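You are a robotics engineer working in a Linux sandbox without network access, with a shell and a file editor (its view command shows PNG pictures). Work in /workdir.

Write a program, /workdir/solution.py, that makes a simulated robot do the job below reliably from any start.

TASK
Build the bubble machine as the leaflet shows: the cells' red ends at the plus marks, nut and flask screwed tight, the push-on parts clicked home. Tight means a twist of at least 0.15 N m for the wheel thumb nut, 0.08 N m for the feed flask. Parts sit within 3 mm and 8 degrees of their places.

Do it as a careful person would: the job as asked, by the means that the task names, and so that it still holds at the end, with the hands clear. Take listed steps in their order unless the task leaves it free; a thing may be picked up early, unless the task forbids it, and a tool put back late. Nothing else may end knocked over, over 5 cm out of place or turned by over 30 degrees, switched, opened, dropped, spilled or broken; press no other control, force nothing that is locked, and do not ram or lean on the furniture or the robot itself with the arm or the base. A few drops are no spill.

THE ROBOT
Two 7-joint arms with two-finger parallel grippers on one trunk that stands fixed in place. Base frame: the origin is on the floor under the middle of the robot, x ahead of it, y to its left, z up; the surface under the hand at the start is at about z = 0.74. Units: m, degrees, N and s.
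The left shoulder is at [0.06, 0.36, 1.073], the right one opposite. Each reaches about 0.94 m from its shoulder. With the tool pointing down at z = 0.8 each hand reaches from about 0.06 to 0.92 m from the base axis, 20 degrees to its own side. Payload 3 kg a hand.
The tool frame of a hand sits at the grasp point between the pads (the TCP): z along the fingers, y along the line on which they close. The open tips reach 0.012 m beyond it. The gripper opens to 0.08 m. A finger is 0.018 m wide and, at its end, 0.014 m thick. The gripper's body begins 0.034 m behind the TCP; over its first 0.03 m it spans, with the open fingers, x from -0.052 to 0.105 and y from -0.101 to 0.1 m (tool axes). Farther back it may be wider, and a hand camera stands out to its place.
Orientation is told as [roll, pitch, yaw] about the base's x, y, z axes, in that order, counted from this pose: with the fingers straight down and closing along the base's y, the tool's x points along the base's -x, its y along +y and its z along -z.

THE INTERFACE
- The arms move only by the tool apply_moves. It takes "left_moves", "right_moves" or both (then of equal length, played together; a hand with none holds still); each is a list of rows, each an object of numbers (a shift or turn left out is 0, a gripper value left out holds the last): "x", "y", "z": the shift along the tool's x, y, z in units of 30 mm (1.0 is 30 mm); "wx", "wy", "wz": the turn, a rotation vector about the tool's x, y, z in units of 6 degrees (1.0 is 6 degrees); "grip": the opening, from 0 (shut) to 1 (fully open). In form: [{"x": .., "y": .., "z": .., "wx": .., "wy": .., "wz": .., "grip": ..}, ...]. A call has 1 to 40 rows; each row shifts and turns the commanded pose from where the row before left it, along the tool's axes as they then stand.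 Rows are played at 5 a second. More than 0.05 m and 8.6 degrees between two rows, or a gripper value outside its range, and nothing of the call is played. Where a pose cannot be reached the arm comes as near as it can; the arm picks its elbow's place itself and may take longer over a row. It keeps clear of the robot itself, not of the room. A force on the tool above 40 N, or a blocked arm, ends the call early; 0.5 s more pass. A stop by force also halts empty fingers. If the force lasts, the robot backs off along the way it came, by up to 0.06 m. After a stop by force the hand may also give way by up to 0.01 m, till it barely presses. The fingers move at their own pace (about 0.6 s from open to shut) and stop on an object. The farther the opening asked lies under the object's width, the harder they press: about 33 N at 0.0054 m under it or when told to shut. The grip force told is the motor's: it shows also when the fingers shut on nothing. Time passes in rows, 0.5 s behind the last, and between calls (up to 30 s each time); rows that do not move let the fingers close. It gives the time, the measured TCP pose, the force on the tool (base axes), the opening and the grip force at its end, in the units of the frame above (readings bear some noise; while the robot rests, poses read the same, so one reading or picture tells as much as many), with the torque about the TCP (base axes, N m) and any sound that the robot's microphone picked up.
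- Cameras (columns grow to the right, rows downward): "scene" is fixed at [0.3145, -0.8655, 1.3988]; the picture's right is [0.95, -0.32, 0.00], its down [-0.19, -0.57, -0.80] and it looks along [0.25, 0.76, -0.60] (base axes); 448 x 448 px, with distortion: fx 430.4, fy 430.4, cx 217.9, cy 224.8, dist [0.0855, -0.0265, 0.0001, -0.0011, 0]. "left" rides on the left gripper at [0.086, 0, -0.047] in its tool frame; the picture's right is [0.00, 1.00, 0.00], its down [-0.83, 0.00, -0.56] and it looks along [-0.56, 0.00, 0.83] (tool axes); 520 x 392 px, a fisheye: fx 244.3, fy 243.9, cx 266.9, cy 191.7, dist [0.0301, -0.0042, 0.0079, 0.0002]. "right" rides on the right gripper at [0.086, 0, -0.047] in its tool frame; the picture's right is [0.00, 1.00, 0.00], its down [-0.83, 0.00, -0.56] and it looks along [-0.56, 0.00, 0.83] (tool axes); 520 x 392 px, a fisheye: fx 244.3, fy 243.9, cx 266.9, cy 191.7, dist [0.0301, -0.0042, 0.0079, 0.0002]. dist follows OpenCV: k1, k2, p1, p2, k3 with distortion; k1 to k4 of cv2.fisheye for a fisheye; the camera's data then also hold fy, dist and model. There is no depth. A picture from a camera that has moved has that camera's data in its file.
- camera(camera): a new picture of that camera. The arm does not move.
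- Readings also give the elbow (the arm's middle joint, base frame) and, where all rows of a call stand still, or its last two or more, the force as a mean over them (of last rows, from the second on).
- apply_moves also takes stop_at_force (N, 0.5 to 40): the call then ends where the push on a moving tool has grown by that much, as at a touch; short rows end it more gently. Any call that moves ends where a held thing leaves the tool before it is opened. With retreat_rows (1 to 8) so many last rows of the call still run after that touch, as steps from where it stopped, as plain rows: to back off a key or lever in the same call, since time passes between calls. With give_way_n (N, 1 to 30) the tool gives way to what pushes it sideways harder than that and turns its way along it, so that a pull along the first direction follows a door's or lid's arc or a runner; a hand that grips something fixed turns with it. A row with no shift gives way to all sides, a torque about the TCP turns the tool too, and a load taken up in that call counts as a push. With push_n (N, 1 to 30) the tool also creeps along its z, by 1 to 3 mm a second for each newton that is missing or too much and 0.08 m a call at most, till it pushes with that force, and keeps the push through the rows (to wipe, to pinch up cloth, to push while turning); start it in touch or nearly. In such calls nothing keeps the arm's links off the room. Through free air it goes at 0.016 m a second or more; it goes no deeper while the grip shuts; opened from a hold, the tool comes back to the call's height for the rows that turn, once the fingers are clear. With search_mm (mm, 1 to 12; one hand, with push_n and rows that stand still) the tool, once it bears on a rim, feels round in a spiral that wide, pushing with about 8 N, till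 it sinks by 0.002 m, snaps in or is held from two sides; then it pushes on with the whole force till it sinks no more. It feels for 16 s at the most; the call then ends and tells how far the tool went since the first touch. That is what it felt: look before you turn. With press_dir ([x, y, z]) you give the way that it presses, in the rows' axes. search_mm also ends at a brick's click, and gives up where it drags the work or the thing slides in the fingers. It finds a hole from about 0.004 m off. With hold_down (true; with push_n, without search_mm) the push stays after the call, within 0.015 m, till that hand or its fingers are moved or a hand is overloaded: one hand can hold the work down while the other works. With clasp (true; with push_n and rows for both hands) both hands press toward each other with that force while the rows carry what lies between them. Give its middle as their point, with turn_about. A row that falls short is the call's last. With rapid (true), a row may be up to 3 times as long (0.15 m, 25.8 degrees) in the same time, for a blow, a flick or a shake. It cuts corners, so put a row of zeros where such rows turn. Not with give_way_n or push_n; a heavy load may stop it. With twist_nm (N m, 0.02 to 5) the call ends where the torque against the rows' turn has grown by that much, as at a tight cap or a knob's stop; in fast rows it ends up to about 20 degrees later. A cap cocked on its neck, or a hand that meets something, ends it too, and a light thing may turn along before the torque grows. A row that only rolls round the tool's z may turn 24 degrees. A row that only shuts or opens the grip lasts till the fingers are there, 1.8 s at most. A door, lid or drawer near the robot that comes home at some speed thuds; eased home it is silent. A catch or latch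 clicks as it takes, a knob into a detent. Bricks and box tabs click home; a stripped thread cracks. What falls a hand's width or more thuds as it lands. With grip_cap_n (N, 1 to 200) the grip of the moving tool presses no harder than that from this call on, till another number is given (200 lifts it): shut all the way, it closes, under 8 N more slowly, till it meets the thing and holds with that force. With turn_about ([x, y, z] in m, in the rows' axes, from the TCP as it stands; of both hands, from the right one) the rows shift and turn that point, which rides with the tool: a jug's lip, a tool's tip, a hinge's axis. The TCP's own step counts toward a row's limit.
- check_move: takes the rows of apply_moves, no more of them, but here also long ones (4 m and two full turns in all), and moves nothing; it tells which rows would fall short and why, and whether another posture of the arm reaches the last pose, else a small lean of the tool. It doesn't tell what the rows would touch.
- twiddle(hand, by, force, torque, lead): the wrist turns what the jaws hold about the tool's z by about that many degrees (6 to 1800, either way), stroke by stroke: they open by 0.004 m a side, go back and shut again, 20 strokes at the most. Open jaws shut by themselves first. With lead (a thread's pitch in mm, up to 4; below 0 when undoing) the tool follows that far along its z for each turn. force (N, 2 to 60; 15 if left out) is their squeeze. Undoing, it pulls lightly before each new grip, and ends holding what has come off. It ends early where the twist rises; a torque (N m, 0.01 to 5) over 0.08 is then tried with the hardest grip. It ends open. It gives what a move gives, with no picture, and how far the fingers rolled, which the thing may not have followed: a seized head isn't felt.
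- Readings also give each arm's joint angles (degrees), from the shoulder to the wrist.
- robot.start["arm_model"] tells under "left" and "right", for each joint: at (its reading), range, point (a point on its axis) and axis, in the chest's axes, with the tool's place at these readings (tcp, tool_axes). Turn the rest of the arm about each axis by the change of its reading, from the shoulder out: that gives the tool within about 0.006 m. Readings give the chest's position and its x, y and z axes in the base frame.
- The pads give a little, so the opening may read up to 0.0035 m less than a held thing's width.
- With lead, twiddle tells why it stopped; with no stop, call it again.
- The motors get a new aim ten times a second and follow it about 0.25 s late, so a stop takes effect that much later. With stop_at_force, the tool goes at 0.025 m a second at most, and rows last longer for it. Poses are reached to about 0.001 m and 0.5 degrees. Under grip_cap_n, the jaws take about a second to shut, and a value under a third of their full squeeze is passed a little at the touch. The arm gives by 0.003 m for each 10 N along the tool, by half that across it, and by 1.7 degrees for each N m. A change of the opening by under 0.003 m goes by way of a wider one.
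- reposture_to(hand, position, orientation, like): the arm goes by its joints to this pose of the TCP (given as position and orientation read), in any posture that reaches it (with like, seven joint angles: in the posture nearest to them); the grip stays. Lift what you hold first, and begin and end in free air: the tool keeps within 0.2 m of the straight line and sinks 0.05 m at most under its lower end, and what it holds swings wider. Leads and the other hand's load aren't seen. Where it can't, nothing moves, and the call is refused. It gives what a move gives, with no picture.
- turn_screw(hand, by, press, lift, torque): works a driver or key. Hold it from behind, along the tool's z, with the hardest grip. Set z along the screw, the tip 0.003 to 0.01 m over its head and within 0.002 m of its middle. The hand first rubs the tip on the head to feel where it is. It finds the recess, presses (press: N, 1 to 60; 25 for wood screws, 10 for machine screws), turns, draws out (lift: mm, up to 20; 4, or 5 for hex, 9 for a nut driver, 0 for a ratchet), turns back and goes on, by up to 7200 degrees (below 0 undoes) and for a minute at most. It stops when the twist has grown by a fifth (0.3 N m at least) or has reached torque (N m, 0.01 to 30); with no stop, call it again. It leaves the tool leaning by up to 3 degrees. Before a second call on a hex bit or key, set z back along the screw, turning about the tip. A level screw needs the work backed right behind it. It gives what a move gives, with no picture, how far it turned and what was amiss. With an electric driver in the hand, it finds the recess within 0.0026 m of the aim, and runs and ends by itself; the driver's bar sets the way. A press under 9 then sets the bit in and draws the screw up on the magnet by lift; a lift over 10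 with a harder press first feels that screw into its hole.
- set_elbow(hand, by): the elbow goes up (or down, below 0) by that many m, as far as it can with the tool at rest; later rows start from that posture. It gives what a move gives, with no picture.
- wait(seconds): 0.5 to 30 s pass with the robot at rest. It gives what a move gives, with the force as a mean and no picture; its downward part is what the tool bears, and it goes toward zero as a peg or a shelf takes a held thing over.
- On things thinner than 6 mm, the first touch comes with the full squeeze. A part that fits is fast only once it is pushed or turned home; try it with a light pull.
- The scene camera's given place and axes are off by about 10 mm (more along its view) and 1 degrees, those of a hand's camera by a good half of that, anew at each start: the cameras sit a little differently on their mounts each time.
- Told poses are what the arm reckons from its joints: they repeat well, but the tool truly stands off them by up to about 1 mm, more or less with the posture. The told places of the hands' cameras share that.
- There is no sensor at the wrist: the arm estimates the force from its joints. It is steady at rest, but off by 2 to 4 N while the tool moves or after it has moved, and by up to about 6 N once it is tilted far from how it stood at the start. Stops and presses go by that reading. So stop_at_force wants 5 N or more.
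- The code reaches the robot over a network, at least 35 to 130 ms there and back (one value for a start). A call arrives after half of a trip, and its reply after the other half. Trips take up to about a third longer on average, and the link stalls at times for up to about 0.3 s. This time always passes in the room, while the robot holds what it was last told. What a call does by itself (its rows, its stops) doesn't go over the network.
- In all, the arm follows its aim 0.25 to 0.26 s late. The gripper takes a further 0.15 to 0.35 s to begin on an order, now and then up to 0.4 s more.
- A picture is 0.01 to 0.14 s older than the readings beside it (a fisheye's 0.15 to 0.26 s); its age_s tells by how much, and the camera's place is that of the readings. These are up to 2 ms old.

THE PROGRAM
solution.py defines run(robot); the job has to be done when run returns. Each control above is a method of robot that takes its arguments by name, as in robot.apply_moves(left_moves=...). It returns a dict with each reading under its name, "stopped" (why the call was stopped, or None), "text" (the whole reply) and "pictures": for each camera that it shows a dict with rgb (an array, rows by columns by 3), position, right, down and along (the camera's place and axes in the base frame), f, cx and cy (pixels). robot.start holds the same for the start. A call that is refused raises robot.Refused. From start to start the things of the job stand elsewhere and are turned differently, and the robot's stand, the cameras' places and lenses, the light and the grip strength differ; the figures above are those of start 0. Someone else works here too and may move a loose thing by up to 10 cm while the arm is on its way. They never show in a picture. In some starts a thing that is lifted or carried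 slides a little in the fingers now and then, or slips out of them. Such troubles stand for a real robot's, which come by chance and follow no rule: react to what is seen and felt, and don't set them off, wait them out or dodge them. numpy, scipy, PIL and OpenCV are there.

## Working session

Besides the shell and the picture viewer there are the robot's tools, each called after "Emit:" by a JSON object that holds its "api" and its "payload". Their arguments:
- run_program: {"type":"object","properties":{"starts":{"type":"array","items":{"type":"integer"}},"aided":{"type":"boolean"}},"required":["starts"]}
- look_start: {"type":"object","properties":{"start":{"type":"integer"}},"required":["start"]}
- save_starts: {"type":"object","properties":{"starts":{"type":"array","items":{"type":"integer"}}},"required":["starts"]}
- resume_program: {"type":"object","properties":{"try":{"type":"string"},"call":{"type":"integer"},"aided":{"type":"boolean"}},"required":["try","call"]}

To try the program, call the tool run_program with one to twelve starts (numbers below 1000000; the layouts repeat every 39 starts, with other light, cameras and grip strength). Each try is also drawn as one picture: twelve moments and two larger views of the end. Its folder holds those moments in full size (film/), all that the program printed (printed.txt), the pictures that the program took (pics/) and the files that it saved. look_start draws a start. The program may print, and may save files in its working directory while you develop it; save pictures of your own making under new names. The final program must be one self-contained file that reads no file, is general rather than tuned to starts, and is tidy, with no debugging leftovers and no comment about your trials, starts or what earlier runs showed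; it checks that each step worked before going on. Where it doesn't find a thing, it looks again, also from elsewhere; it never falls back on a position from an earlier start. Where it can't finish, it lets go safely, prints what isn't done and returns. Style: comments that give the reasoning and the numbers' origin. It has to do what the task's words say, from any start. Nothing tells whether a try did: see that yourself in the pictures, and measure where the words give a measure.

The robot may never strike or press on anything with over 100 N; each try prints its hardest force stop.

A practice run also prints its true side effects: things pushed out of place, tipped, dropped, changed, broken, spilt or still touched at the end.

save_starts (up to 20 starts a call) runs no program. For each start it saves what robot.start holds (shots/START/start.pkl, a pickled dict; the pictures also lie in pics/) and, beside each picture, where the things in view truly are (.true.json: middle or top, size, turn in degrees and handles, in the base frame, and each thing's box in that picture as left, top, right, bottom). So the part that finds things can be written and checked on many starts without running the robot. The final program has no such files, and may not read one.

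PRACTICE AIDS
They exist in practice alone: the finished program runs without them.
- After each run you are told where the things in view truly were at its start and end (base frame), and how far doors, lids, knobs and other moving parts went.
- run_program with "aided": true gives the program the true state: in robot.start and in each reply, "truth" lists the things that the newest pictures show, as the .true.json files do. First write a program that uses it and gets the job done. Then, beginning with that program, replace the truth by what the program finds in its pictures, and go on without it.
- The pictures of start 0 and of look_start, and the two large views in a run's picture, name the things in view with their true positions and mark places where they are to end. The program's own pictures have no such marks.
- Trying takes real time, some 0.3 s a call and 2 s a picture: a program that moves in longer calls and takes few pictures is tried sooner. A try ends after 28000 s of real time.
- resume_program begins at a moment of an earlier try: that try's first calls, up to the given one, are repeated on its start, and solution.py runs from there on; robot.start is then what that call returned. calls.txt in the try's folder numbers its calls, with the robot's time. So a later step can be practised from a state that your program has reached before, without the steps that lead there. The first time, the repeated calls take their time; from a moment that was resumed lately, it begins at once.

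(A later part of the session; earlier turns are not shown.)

View /workdir/runs/019_start182/film.png

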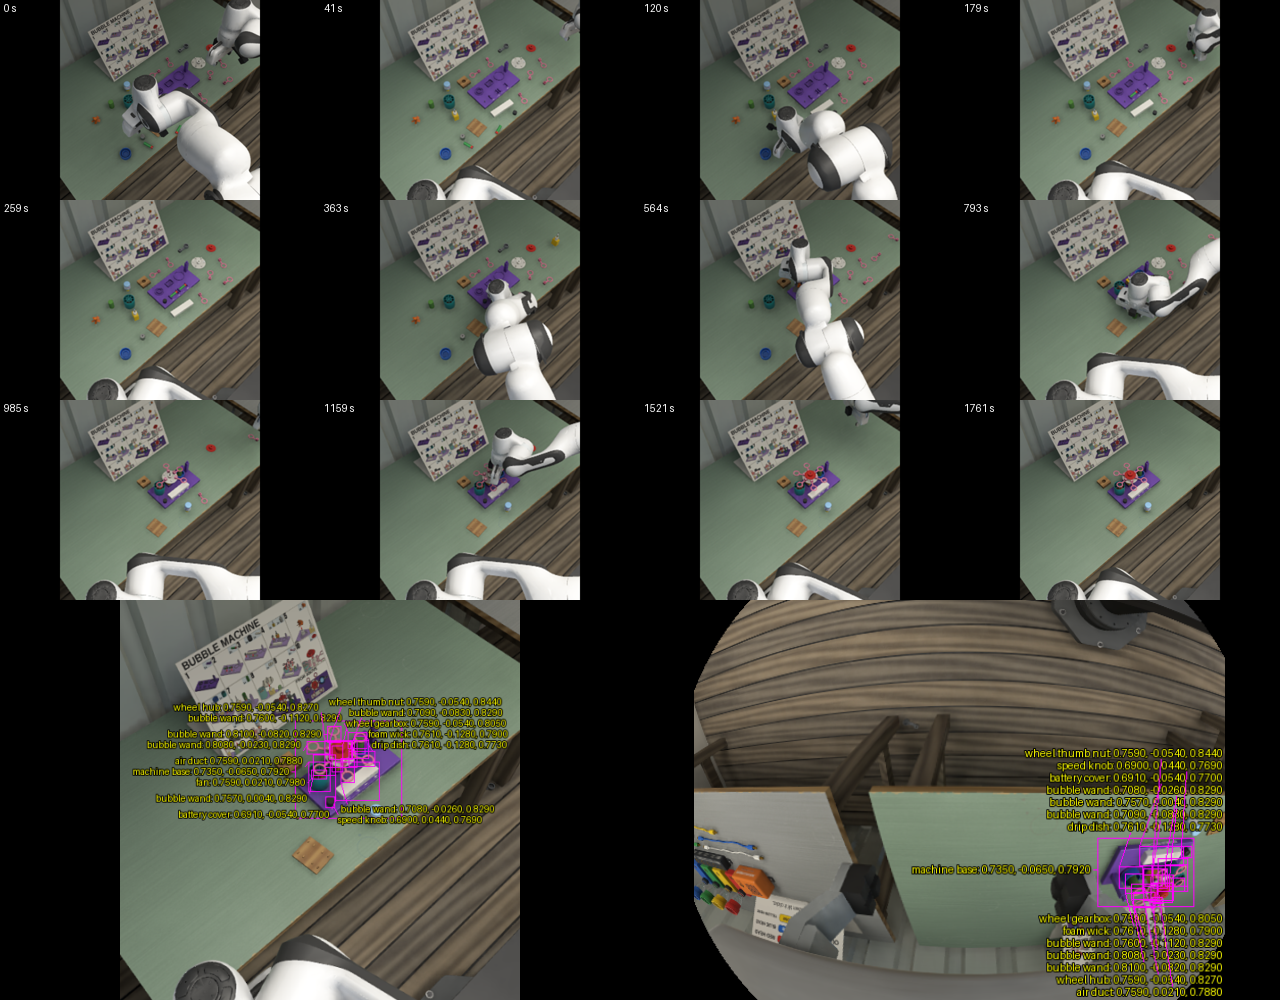

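View /workdir/runs/019_start165/film.png

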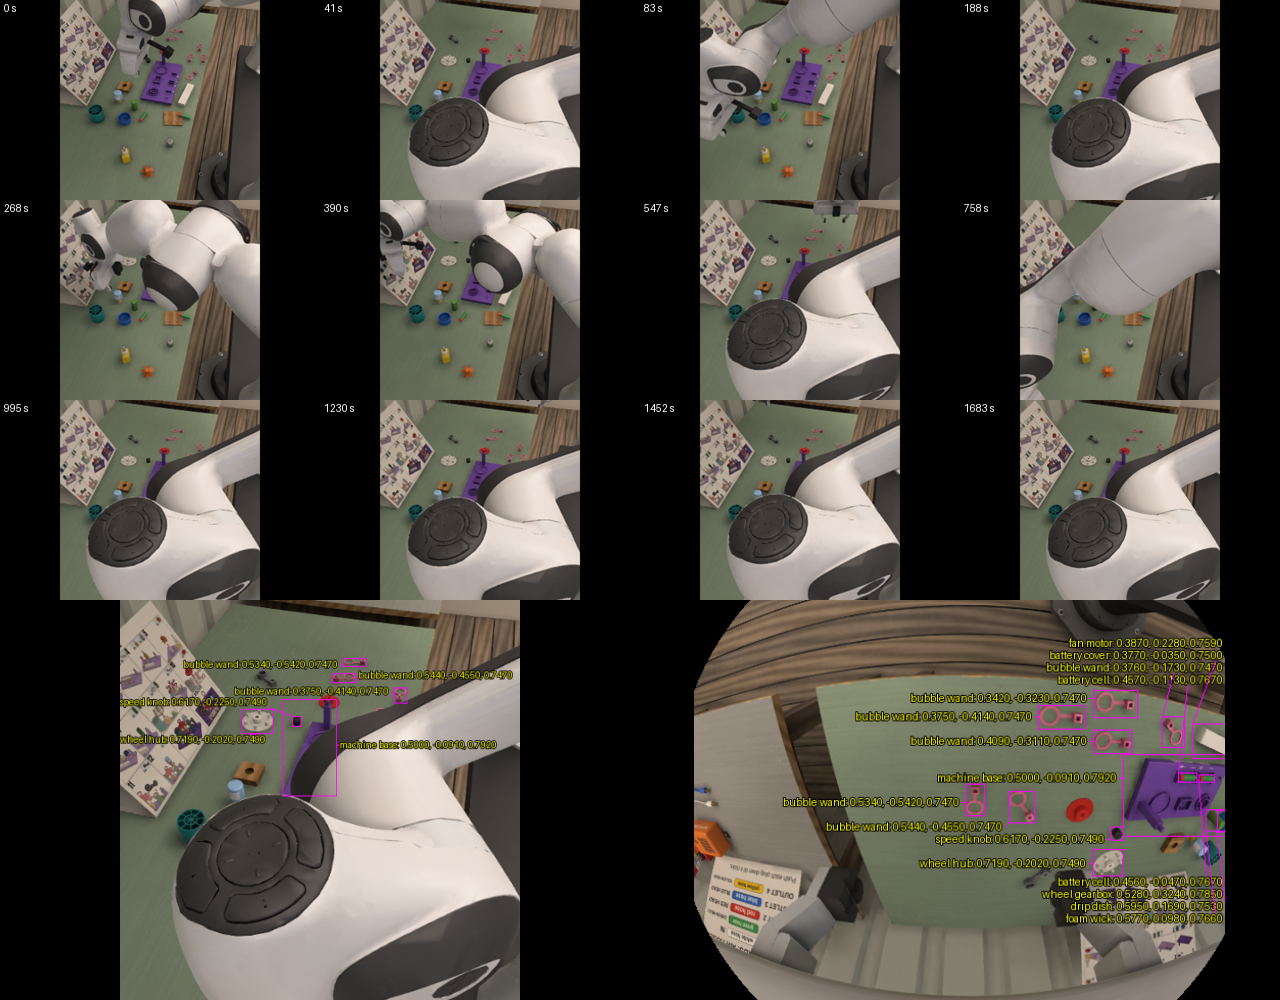

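```bash
cd /workdir; cat src/40_view.py; cat src/47_find.py
```

```text
# ---------------------------------------------------------------- pictures

TABLE_Z = 0.74
CAMERA_MOUNT = frame((0.086, 0, -0.047), turn("z", 90) @ turn("x", -34.24))      # as told, in the tool's frame


class Lens:
    """The fisheye of a hand camera (OpenCV's model) and the way it sits on the tool."""

    def __init__(self, picture):
        self.focal = np.array([picture["f"], picture["fy"]], float)
        self.centre = np.array([picture["cx"], picture["cy"]], float)
        self.angles = np.linspace(0, 1.6, 3201)
        self.radii = self.angles * np.polyval([*np.array(picture["dist"])[3::-1], 1.0], self.angles ** 2)
        self.error = np.eye(4)          # the true camera in the told camera's frame

    def project(self, local):
        """The pixels of points given in the camera's frame."""
        off_axis = np.hypot(local[..., 0], local[..., 1]) + 1e-12
        radius = np.interp(np.arctan2(off_axis, local[..., 2]), self.angles, self.radii)
        return self.centre + self.focal * local[..., :2] * (radius / off_axis)[..., None]

    def rays(self, pixels):
        """The unit rays through pixels, in the camera's frame."""
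        flat = (pixels - self.centre) / self.focal
        radius = np.linalg.norm(flat, axis=-1, keepdims=True) + 1e-12
        angle = np.interp(radius, self.radii, self.angles)
        return np.concatenate([flat / radius * np.sin(angle), np.cos(angle)], axis=-1)


class View:
    """One picture of a hand camera, with the tool's pose and the gripper's opening at that time."""

    def __init__(self, picture, lens, tool, opening):
        self.lens, self.tool, self.opening = lens, tool, opening
        self.rgb = np.asarray(picture["rgb"], np.float32)
        self.told = tool @ CAMERA_MOUNT
        self.gripper = (gripper_shape(round(opening / MM)), tool)

    @property
    def pose(self):
        return self.told @ self.lens.error

    @property
    def eye(self):
        return self.pose[:3, 3]

    def project(self, points):
        return self.lens.project(carry(inverse(self.pose), points))

    def rays(self, pixels):
        return self.lens.rays(pixels) @ self.pose[:3, :3].T

    def shows(self, pixels, margin=4):
        """Whether pixels lie in the picture and inside the lens's circle (1.12 rad off the axis)."""
        size = np.array(self.rgb.shape[1::-1])
        return (((pixels > margin) & (pixels < size - 1 - margin)).all(axis=-1)
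                & (np.linalg.norm((pixels - self.lens.centre) / self.lens.focal, axis=-1) < 1.12))

    def sample(self, pixels, image=None):
        """The picture's values, or those of an image like it, at pixels that need not be whole."""
        grid = np.asarray(pixels, np.float32).reshape(len(pixels), -1, 2)
        values = cv2.remap(self.rgb if image is None else image, grid, None, cv2.INTER_CUBIC,
                           borderMode=cv2.BORDER_REPLICATE)
        return values.reshape(np.shape(pixels)[:-1] + (-1,))

    def tones(self):
        """Log colours over those of the table top nearby, which takes out exposure, colour cast and uneven light."""
        logs = np.log(cv2.GaussianBlur(self.rgb, (0, 0), 0.7) + 6)
        red, blue = logs[..., 0] - logs[..., 1], logs[..., 2] - logs[..., 1]
        # The table is the commonest pale green.
        counts, *bounds = np.histogram2d(red.ravel(), blue.ravel(), 35, [[-0.35, 0], [-0.42, -0.07]])
        peak = np.unravel_index(cv2.GaussianBlur(counts, (0, 0), 1.5).argmax(), counts.shape)
        weight = np.exp(-((red - bounds[0][peak[0]]) ** 2 + (blue - bounds[1][peak[1]]) ** 2) / (2 * 0.04 ** 2))
        sums = np.dstack([logs * weight[..., None], weight]).astype(np.float32)
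        small = cv2.GaussianBlur(cv2.resize(sums, None, fx=0.25, fy=0.25, interpolation=cv2.INTER_AREA), (0, 0), 5)
        sums = cv2.resize(small, sums.shape[1::-1]) + 0.05 * sums.mean(axis=(0, 1))
        return logs - sums[..., :3] / sums[..., 3:]


def likeness(tones, paint):
    """How much tones look like a paint, from 0 to 1.

    Blur mixes a paint with the table and gloss whitens it, so its hue may be paler than the given one. Its
    brightness has wide limits, since it changes with the way a face is turned.
    """
    *colour, darker, lighter = PAINTS[paint]
    hue, level = np.array(colour, np.float32) - np.float32(np.mean(colour)), np.mean(colour)
    brightness = tones.mean(axis=-1)
    hues, strength = tones - brightness[..., None], float(np.linalg.norm(hue))
    share = np.clip(hues @ hue / max(strength ** 2, 1e-9), 0.7, 1.3)
    slack = 0.07 if paint == "steel" else 0.035 + 0.11 * strength           # steel takes on the hue of the room
    miss = ((hues - share[..., None] * hue) ** 2).sum(axis=-1) / slack ** 2
    miss += ((brightness - np.clip(brightness, level - darker, level + lighter)) / 0.15) ** 2
    return (1 - likeness(tones, "table") if paint == "steel" else 1) / (1 + miss ** 2)


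def cast_scene(bodies, eye, rays):
    """What rays meet among (shape, pose) bodies on the table: distance, body, colour and the face's normal."""
    with np.errstate(divide="ignore"):
        depth = np.where(rays[:, 2] < 0, (TABLE_Z - 3 * MM - eye[2]) / rays[:, 2], np.inf)
    owner, colour, normal = np.full(len(rays), -1), np.zeros((len(rays), 3)), np.tile(UP, (len(rays), 1))
    for index, (shape, pose) in enumerate(bodies):
        to = carry(pose, shape.middle) - eye
        reach = to @ to - shape.radius ** 2
        which = np.flatnonzero(rays @ to >= math.sqrt(reach)) if reach > 0 else np.arange(len(rays))
        if len(which):
            t, piece, n = shape.cast(pose, eye, rays[which])
            nearer = t < depth[which]
            which = which[nearer]
            depth[which], owner[which], normal[which] = t[nearer], index, n[nearer]
            colour[which] = np.array([PAINTS[p][:3] for p in shape.paints])[piece[nearer]]
    return depth, owner, colour, normal


def hue_first(log_colour):
    """Log colours with the brightness cut to a quarter, since shade changes it far more than the hue."""
    return log_colour - 0.75 * log_colour.mean(axis=-1, keepdims=True)


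class Edges:
    """The visible edges of one body in one view, and where the picture shows them."""

    def __init__(self, view, shape, pose, others=(), only=None):
        """With only, a test of points in the shape's frame, the shape is a piece of the gripper itself."""
        eye = view.eye
        points, ways = shape.edges(carry(inverse(pose), eye))
        if only:
            points, ways = points[only(points)], ways[only(points)]
        world = carry(pose, points)
        pixels = view.project(world)
        along = view.project(world + MM * ways @ pose[:3, :3].T) - pixels
        bodies = [(shape, pose), *([] if only else [view.gripper]), *others]
        distance = np.linalg.norm(world - eye, axis=1)
        seen = np.flatnonzero(view.shows(pixels) & (np.linalg.norm(along, axis=1) > 0.15))
        seen = seen[cast_scene(bodies, eye, unit(world[seen] - eye))[0] > distance[seen] - 0.3 * MM]
        across = unit(along[seen]) @ np.array([[0.0, 1.0], [-1.0, 0.0]])
        sides = [cast_scene(bodies, eye, view.rays(pixels[seen] + s * across)) for s in (-0.8, 0.8)]
        (depth_a, owner_a, colour_a, normal_a), (depth_b, owner_b, colour_b, normal_b) = sides
        # Light comes mostly from above: upright faces are darker, and so is what lies deeper behind an edge.
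        shade = 0.45 * (abs(normal_b[:, 2]) - abs(normal_a[:, 2]))
        self.plain = (colour_a == colour_b).all(axis=1)
        behind = np.clip((np.minimum(depth_a, 9) - np.minimum(depth_b, 9)) / (3 * MM), -1, 1)
        shade += np.where(self.plain & (abs(behind) == 1), 0.25 * behind, 0)
        expected = hue_first(colour_b - colour_a + shade[:, None])
        keep = (np.linalg.norm(expected, axis=1) > 0.06) & (owner_a != 1) & (owner_b != 1)
        self.view, self.points, self.pixels = view, points[seen][keep], pixels[seen][keep]
        self.across, self.expected, self.plain = across[keep], expected[keep], self.plain[keep]
        self.found, self.trust = self.pixels, np.zeros(len(self.pixels))

    def search(self, pose, reach):
        """Looks across each edge, up to reach pixels from where the pose puts it, for the expected step."""
        if not len(self.points):
            return
        pixels = self.view.project(carry(pose, self.points))
        steps = np.arange(-reach - 2, reach + 2.01, 0.5)
        line = pixels[:, None] + steps[:, None] * self.across[:, None]
        along = self.across[:, None, ::-1] * (0.8, -0.8)
        profile = np.maximum(self.view.sample(np.stack([line - along, line, line + along], axis=2)).mean(axis=2), 0)
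        slope = np.linalg.norm(profile[:, 2:] - profile[:, :-2], axis=2)[:, 2:-2]
        logs = hue_first(np.log(profile + 10))
        both, hue = (np.einsum("nsc,nc->ns", logs[:, 6:] - logs[:, :-6], step)
                     / np.maximum((step ** 2).sum(axis=1, keepdims=True), 0.06 ** 2)
                     for step in (self.expected, self.expected - self.expected.mean(axis=1, keepdims=True)))
        # Which of two like faces is the lighter depends on the lamps, and in the hand's shadow only the hue is left.
        agree = np.clip(1.6 * np.where(self.plain[:, None], abs(both), np.maximum(both, 0.8 * hue)), 0, 1)[:, 1:-1]
        left, middle, right = slope[:, :-2], slope[:, 1:-1], slope[:, 2:]
        steps = steps[4:-4]
        merit = (agree ** 2 * np.sqrt(middle) * ((middle >= left) & (middle > right))
                 * np.exp(-0.5 * (steps / reach) ** 2))
        best = np.arange(len(merit)), merit.argmax(axis=1)
        bend = np.minimum(left[best] - 2 * middle[best] + right[best], -1e-6)
        offset = steps[best[1]] + np.clip(0.25 * (left[best] - right[best]) / bend, -0.25, 0.25)
        self.found = pixels + offset[:, None] * self.across
        self.trust = (agree[best] * np.clip(middle[best] / 12, 0, 1) * (merit[best] > 0)
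                      * np.where(self.plain, 0.3 * (reach < 3), 1.0))

    def misses(self, pose, camera=None):
        """How many pixels each edge lies from the step found for it."""
        to_camera = inverse(self.view.pose if camera is None else camera) @ pose
        return ((self.view.lens.project(carry(to_camera, self.points)) - self.found) * self.across).sum(axis=1)
# ---------------------------------------------------------------- finding

class Chart:
    """The table from above at some height over it, as several views show it together."""

    STEP = 5 * MM

    def __init__(self, views, height, hiding=(), middle=(0.6, 0.0), reach=0.75):
        self.tones, self.weights, self.layers = [], [], {}
        for view in views:
            patch = Patch(view, np.array([*middle, TABLE_Z + height]), int(reach / self.STEP), self.STEP, hiding)
            self.points = patch.points
            self.tones.append(patch.tones)
            # A view counts by the number of its pixels that fall on a cell.
            weight = (patch.seen & np.isinf(patch.depth)) / np.linalg.norm(self.points - view.eye, axis=-1) ** 3
            self.weights.append(weight.astype(np.float32))

    def layer(self, paint):
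        """How much each cell looks like a paint."""
        if paint not in self.layers:
            total = sum(weight * likeness(tones, paint) for tones, weight in zip(self.tones, self.weights))
            self.layers[paint] = (total / (sum(self.weights) + 1e-3)).astype(np.float32)
        return self.layers[paint]

    def spots(self, paint, radius, taken=()):
        """The places where a patch of paint of about that radius stands out from the table top, clearest first."""
        own, cells = self.layer(paint).copy(), radius / self.STEP
        # The points of things already found are wiped out, so that they aren't found twice.
        for i, j in np.round((np.reshape(taken, (-1, 3)) - self.points[0, 0])[:, :2] / self.STEP).astype(int):
            own[max(i - 1, 0):max(i + 2, 0), max(j - 1, 0):max(j + 2, 0)] = 0
        merit = cv2.GaussianBlur(own, (0, 0), 0.4 * cells) - cv2.GaussianBlur(own, (0, 0), 1.2 * cells)
        merit *= cv2.GaussianBlur(self.layer("table"), (0, 0), 2 * cells) > 0.15
        while merit.max() > 0.02:
            i, j = np.unravel_index(merit.argmax(), merit.shape)
            yield self.points[i, j]
            cv2.circle(merit, (int(j), int(i)), int(cells + 1), 0, -1)


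class Traces:
    """Where several views show the paints of a shape that none of the known bodies accounts for.

    This finds a dropped part that lies any way and at any height, as on the machine.
    """

    def __init__(self, views, shape, bodies):
        self.shape, self.maps, paints = shape, [], set(shape.paints) - {"mirror"}
        for view in views:
            size = view.rgb.shape[1::-1]
            pixels = np.stack(np.meshgrid(*(np.arange(0.5, side, 2) for side in size)), axis=-1)
            depth, _, colour, _ = cast_scene([view.gripper, *bodies], view.eye, view.rays(pixels).reshape(-1, 3))
            known = np.any([(colour == PAINTS[paint][:3]).all(axis=1) for paint in paints], axis=0)
            known, depth = (cv2.resize(values.reshape(pixels.shape[:2]).astype(np.float32), size,
                                       interpolation=cv2.INTER_NEAREST) for values in (known, depth))
            own = cv2.dilate(np.max([likeness(view.tones, paint) for paint in paints], axis=0), np.ones((3, 3)))
            self.maps.append((view, own * (2 - cv2.dilate(known, np.ones((5, 5)))) - 1, depth))

    def cube(self, middle, cells, step):
        """Points on a grid, and how much the views speak for (1) or against (-1) the shape being at each."""
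        points = middle + step * np.stack(np.meshgrid(*(np.arange(-n, n + 1) for n in cells), indexing="ij"), axis=-1)
        votes, voters = 0, 0
        for view, vote, depth in self.maps:
            pixels = view.project(points)
            seen = view.shows(pixels)
            columns, rows = np.moveaxis(np.round(pixels * seen[..., None]).astype(int), -1, 0)
            seen &= depth[rows, columns] > np.linalg.norm(points - view.eye, axis=-1) - MM
            votes, voters = votes + seen * vote[rows, columns], voters + seen
        # What no view sees is most likely inside something else.
        return points, np.where(voters, votes / np.maximum(voters, 2), -0.5)

    def spots(self, near):
        """The clearest traces within 0.2 m of a point, up to the machine's height."""
        points, votes = self.cube(np.array([*near[:2], TABLE_Z + 0.08]), (40, 40, 16), 5 * MM)
        merit = gaussian_filter(np.maximum(votes, 0) ** 3, 1.0)
        while merit.max() > 0.02:
            spot = points[np.unravel_index(merit.argmax(), merit.shape)]
            yield spot
            merit[np.linalg.norm(points - spot, axis=-1) < 0.03 + self.shape.radius] = 0

    def poses(self, spot, count=6, tries=1500):
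        """The best few distinct poses for the shape to lie within the trace at a spot, by random climbing."""
        shape, random, step = self.shape, np.random.default_rng(0), self.shape.radius / 15
        points, votes = self.cube(spot, (32, 32, 32), step)
        skin = shape.skin[random.choice(len(shape.skin), 80)] - shape.middle
        field, odds = gaussian_filter(votes, 0.7), np.maximum(votes, 0.01).ravel() ** 6

        def rate(middles, turns):
            cells = (middles[:, None] + skin @ turns.as_matrix().transpose(0, 2, 1) - points[0, 0, 0]) / step
            return field[tuple(np.moveaxis(np.clip(np.round(cells).astype(int), 0, 64), -1, 0))].mean(axis=1)

        turns = Rotation.from_quat(random.normal(size=(tries, 4)))
        middles = (points.reshape(-1, 3)[random.choice(len(odds), tries, p=odds / odds.sum())]
                   - turns.apply(skin[random.integers(len(skin), size=tries)]))
        scores = rate(middles, turns)
        for spread in np.geomspace(0.5, 0.03, 90):
            new_middles = middles + 0.4 * spread * shape.radius * random.normal(size=(tries, 3))
            new_turns = Rotation.from_rotvec(spread * random.normal(size=(tries, 3))) * turns
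            new_scores = rate(new_middles, new_turns)
            better = new_scores > scores
            middles[better], scores[better] = new_middles[better], new_scores[better]
            turns = Rotation.from_quat(np.where(better[:, None], new_turns.as_quat(), turns.as_quat()))
        axes = turns.as_matrix()
        for _ in range(count):
            best = scores.argmax()
            yield frame(middles[best], axes[best]) @ frame(-shape.middle)
            alike = axes[:, :, 2] @ axes[best, :, 2] > 0.9
            scores[alike & (np.linalg.norm(middles - middles[best], axis=1) < 0.25 * shape.radius)] = -1


def best_views(views, point, count, hiding=()):
    """The nearest views that show a point unhidden."""
    def shows(view):
        depth = cast_scene([view.gripper, *hiding], view.eye, unit(point - view.eye)[None])[0][0]
        return view.shows(view.project(point), 12) and depth > np.linalg.norm(point - view.eye) - 15 * MM

    return [view for view in sorted(views, key=lambda v: np.linalg.norm(v.eye - point)) if shows(view)][:count]


def find_leaflet(views, base):
    """The leaflet's pose, from its foot: a line as long as the sheet, with table before it and paper behind it.

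    Only a line up to 0.42 m behind the base counts: farther off the sheet is in nobody's way, and the table ends there.
    """
    chart = Chart(views, 0, middle=base[:2, 3], reach=0.55)
    size, length = len(chart.points), int(0.435 / chart.STEP)
    out = chart.points[..., :2] - base[:2, 3]
    near = (out[..., 0] > 0.08) & (np.linalg.norm(out, axis=-1) < 0.42)
    found = []
    for yaw in range(-40, 41, 2):
        warp = cv2.getRotationMatrix2D((size // 2, size // 2), -yaw, 1)
        paper, table = (cv2.warpAffine(chart.layer(paint), warp, (size, size)) for paint in ("white", "table"))
        foot = np.roll(paper, -1, axis=0) * np.roll(table, 1, axis=0)
        merit = near * (2 * cv2.blur(foot, (length, 1)) - 1.5 * cv2.blur(foot, (length * 3 // 2, 1)))
        cell = np.unravel_index(merit.argmax(), merit.shape)
        at = chart.points[size // 2, size // 2] + turn("z", yaw) @ [*(np.array(cell) - size // 2), 0] * chart.STEP
        found.append((merit[cell], upright(*at, yaw - 90)))
    merit, pose = max(found, key=lambda entry: entry[0])
    return pose if merit > 0.2 else None


def find_plate(views):
    """The rough pose of the base's plate, which leaves open which end is which."""
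    shape, found = SHAPES["plate"], []
    for spot in itertools.islice(Chart(views, DECK * MM).spots("purple", 0.11), 2):
        near = best_views(views, spot, 2)
        if near:
            pose = match(near, shape, [upright(*spot[:2], TABLE_Z, yaw) for yaw in range(0, 180, 6)], 0.05)[1]
            found.append(match(near, shape, [pose @ upright(0, 0, 0, yaw) for yaw in range(-4, 5)], 0.015))
    score, pose = max(found, key=lambda entry: entry[0], default=(0, None))
    return pose if score > 0.5 else None


def right_way_round(views, pose):
    """Of the two ways that the base may stand on its plate's outline, the one whose post and sockets are seen."""
    return max((pose, pose @ upright(0, 0, 0, 180)), key=lambda way: evidence(views, SHAPES["base"], way))


def fingertip_edges(view):
    """The two sharp edges of each finger's pad: its tip, and the line along its white backing."""
    def sharp(points):
        outward = (abs(points[:, 1]) - view.opening / 2) / MM
        return (points[:, 0] > 8.9 * MM) & (points[:, 2] > -4 * MM) & (outward > 1.3) & (outward < 10)

    return Edges(view, fingertip_shape(view.opening / MM), view.tool, only=sharp)


def calibrate(views, shape, pose, reaches):
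    """Finds how a camera truly sits on its hand from views of the base. Returns the base's pose and the agreement.

    The told mount may be off by 15 mm and a degree, which makes views from several sides disagree about the base.
    Once it is within a few pixels, the fingertips pin it down where it matters most: at the TCP.
    """
    lens = views[0].lens
    stiffness = 1 / np.array([0.02, 0.02, 0.001, 0.2, 0.01, 0.01, 0.01, 0.015, 0.015, 0.015])

    def moved(step):
        return pose @ nudge(np.r_[step[:3], 0, 0, step[3]])

    def misses(step):
        return np.concatenate([edge.misses(moved(step) if edge in edges else edge.view.tool,
                                           edge.view.pose @ nudge(step[4:])) for edge in edges + tips])

    for turn_number, reach in enumerate(reaches):
        if turn_number % 3 == 0:
            edges = [Edges(view, shape, pose) for view in views]
            tips = [fingertip_edges(view) for view in views if reach <= 4]
        for edge in edges + tips:
            edge.search(pose if edge in edges else edge.view.tool, reach)
        offset = np.r_[0, 0, pose[2, 3] - TABLE_Z, 0, twist_of(lens.error)]
        # The views' own places are off by a quarter of a mm, so their many edges count as a tenth as many.
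        trust = np.concatenate([edge.trust * (0.1 if edge in edges else 0.5) for edge in edges + tips])
        step = robust_step(*slopes(misses, 10), trust, reach, stiffness, offset)
        pose, lens.error = moved(step), lens.error @ nudge(step[4:])
    return pose, agreement(edges, pose)
```

```bash
cd /workdir/dev && cat ../runs/019_start165/pics/$(ls ../runs/019_start165/pics | grep right.json | sed -n 3p); echo; ls ../runs/019_start165/pics | grep png | head -40 | tr '\n' ' '; cat ../src/45_fit.py | sed -n 1,127p
```

```text
{"position": [0.5849, -0.1492, 0.962], "right": [-0.623, -0.7823, 0.0003], "down": [-0.6497, 0.5176, 0.5567], "along": [-0.4357, 0.3466, -0.8307], "f": 244.3, "cx": 266.9, "cy": 191.7, "fy": 243.9, "dist": [0.0301, -0.0042, 0.0079, 0.0002], "model": "fisheye", "age_s": 0.22}
000_left.png 000_right.png 000_scene.png 006_right.png 010_right.png 015_right.png 019_right.png 022_right.png 026_right.png 029_right.png 033_right.png 037_right.png 042_left.png 047_left.png 051_left.png 054_left.png 058_left.png 061_left.png 065_left.png 069_left.png 076_right.png 079_right.png 084_right.png 089_right.png 095_right.png 099_right.png 103_right.png 107_right.png 110_right.png 114_right.png 117_right.png 122_left.png 125_left.png 129_left.png 132_left.png 136_left.png 139_left.png 143_left.png 146_left.png 151_left.png # ---------------------------------------------------------------- matching and fitting

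FLAT = (0, 1, 5)            # the freedoms of a thing that lies on the table: x, y and yaw
ALL_SIX = (0, 1, 2, 3, 4, 5)


class Patch:
    """A level square of the scene as one view shows it, on a grid that all views share."""

    def __init__(self, view, middle, cells, step, hiding=()):
        line = np.arange(-cells, cells + 1) * step
        self.points = middle + np.stack([*np.meshgrid(line, line, indexing="ij"), np.zeros((len(line),) * 2)], axis=-1)
        self.eye, self.rays = view.eye, unit(self.points - view.eye)
        pixels = view.project(self.points)
        self.tones = view.sample(pixels, view.tones)
        self.depth, owner, *_ = (values.reshape(pixels.shape[:2] + values.shape[1:]) for values in
                                 cast_scene([view.gripper, *hiding], self.eye, self.rays.reshape(-1, 3)))
        self.depth[owner < 0] = np.inf
        self.seen = view.shows(pixels) & (owner != 0)
        self.table = likeness(self.tones, "table")


def match(views, shape, poses, span, hiding=()):
    """Slides each of some poses over the table by up to span and returns the best (score, pose).

    The score is the share of the outline's inside that has the shape's paints, less what shows bare table there and
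    what spills over into a rim around it: near 1 for a true find, under a half for a false one.
    """
    step = max(1.2 * MM, shape.radius / 28)
    middle = np.mean([carry(pose, shape.middle) for pose in poses], axis=0)
    height = max(np.ptp(carry(pose, shape.crease_points)[:, 2]) for pose in poses)
    slide, paints = math.ceil(span / step), sorted(set(shape.paints) - {"mirror"})
    codes = np.array([paints.index(paint) if paint in paints else -1 for paint in shape.paints] + [-1])
    gains = np.zeros((len(poses), 2 * slide + 1, 2 * slide + 1))
    areas, whole = np.zeros_like(gains), np.zeros(len(poses))
    for view in views:
        slant = min(2.0, np.linalg.norm((middle - view.eye)[:2]) / abs(view.eye[2] - middle[2]))
        patch = Patch(view, middle, math.ceil((shape.radius + 0.6 * height * slant) / step) + 4 + slide, step, hiding)
        inner = (slice(slide, -slide or None),) * 2
        likes = [likeness(patch.tones, paint) for paint in paints]
        own = np.max(likes, axis=0)
        layers = np.dstack([*(0.7 * like + 0.3 * own - patch.table for like in likes), -own, np.ones_like(own)])
        layers = (layers * patch.seen[..., None]).astype(np.float32)
        rays = patch.rays[inner]
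        for i, pose in enumerate(poses):
            depth, piece, _ = shape.cast(pose, patch.eye, rays.reshape(-1, 3))
            code = codes[piece].reshape(rays.shape[:2])
            away = cv2.distanceTransform((piece < 0).reshape(code.shape).astype(np.uint8), cv2.DIST_L2, 3)
            whole[i] = max(whole[i], (code >= 0).sum())
            code[depth.reshape(code.shape) > patch.depth[inner] + MM] = -1
            masks = [*(code == k for k in range(len(paints))), (away > 1.5) & (away < 4), code >= 0]
            sums = [cv2.matchTemplate(layers[..., k], mask.astype(np.float32), cv2.TM_CCORR)
                    for k, mask in enumerate(masks)]
            gains[i] += sum(sums[:-1])
            areas[i] += sums[-1]
    # Less than half an outline seen, in all the views together, is too little to go by.
    scores = gains / np.maximum(areas, 0.5 * whole[:, None, None] + 1)
    i, x, y = np.unravel_index(scores.argmax(), scores.shape)
    return float(scores[i, x, y]), shifted(poses[i], np.array([x - slide, y - slide, 0]) * step)


def slopes(function, count, step=1e-6):
    """The derivatives of a function of so many numbers at zero, as columns, and its value there."""
    value = function(np.zeros(count))
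    return np.column_stack([(function(step * way) - value) / step for way in np.eye(count)]), value


def robust_step(jacobian, misses, trust, reach, stiffness, offset):
    """The least-squares step that ignores stray edges; stiffness and offset describe what was known before."""
    step = np.zeros(jacobian.shape[1])
    for scale in (1, 1, 0.7, 0.7, 0.5, 0.5):
        weight = trust / (1 + ((misses + jacobian @ step) / max(0.6, scale * reach / 2)) ** 2) ** 2
        normal = jacobian.T @ (jacobian * weight[:, None]) + np.diag(stiffness ** 2)
        step = -np.linalg.solve(normal, jacobian.T @ (weight * misses) + stiffness ** 2 * offset)
    return step


def fit(views, shape, pose, free=FLAT, others=(), reaches=(5, 3, 2, 2), axes=None, doubt=(0.02, 0.3)):
    """Moves a pose till the shape's edges lie on those in the views. Returns it and the share of edges that agree.

    It shifts along and turns about the chosen ones of the given axes (else the room's), through the shape's middle.
    doubt is how far the first pose may be off, in m and rad.
    """
    pivot = frame(carry(pose, shape.middle), axes)
    local, free, total = inverse(pivot) @ pose, list(free), np.zeros(len(free))
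    stiffness = np.broadcast_to(1 / np.array(doubt, float).reshape(2, -1), (2, 3)).ravel()[free]

    def moved(step):
        six = np.zeros(6)
        six[free] = total + step
        return pivot @ nudge(six) @ local

    for turn_number, reach in enumerate(reaches):
        pose = moved(0)
        if turn_number % 2 == 0:
            edges = [Edges(view, shape, pose, others) for view in views]
        for edge in edges:
            edge.search(pose, reach)
        # The errors of neighbouring edges go together: at best they count as ten readings of half a pixel.
        trust = np.concatenate([edge.trust for edge in edges])
        trust *= 40 / max(40, trust.sum())
        jacobian, misses = slopes(lambda step: np.concatenate([edge.misses(moved(step)) for edge in edges]), len(free))
        total += robust_step(jacobian, misses, trust, reach, stiffness, total)
    pose = moved(0)
    return pose, agreement(edges, pose)


def hits(edges, pose, plain=False):
    """For the edges between two colours, or for all: whether each was found within a pixel of where it belongs."""
    return np.concatenate([((abs(e.misses(pose)) < 1) & (e.trust > 0.15))[~e.plain | plain] for e in edges])


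def agreement(edges, pose):
    """The share of the edges between two colours that were found."""
    found = hits(edges, pose)
    return float(found.sum() / max(len(found), 20))


def evidence(views, shape, pose, others=()):
    """How much the views speak for a pose as against others of the same shape, with all its edges.

    Two in three true edges are found, and one in five false ones, so an edge counts by how far it is from between.
    """
    edges = [Edges(view, shape, pose, others) for view in views]
    for edge in edges:
        edge.search(pose, 2)
    return float((hits(edges, pose, plain=True) - 0.42).sum())
```

```bash
cd /workdir; ls; ls runs | tail -30; ls runs/019_start165 runs/019_start182; wc -l src/*
```

```text
dev
pics
runs
shots
solution.py
src
start0
v
016_start108
016_start110
016_start93
016_start94
016_start96
016_start99
017_start132
017_start136
017_start137
017_start140
017_start141
017_start142
017_start143
017_start144
017_start145
017_start148
017_start149
017_start151
019_start152
019_start153
019_start154
019_start155
019_start156
019_start157
019_start165
019_start170
019_start177
019_start179
019_start180
019_start182
runs/019_start165:
calls.txt
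film
film.png
pics
printed.txt
solution.py

runs/019_start182:
calls.txt
film
film.png
pics
printed.txt
solution.py
    24 src/00_head.py
    81 src/10_geometry.py
   164 src/20_shapes.py
    24 src/30_paints.py
   110 src/35_models.py
   124 src/37_kinds.py
   182 src/40_view.py
   127 src/45_fit.py
   193 src/47_find.py
   316 src/50_bench.py
   241 src/60_hand.py
   332 src/65_plan.py
   542 src/70_fitter.py
  2460 total
```

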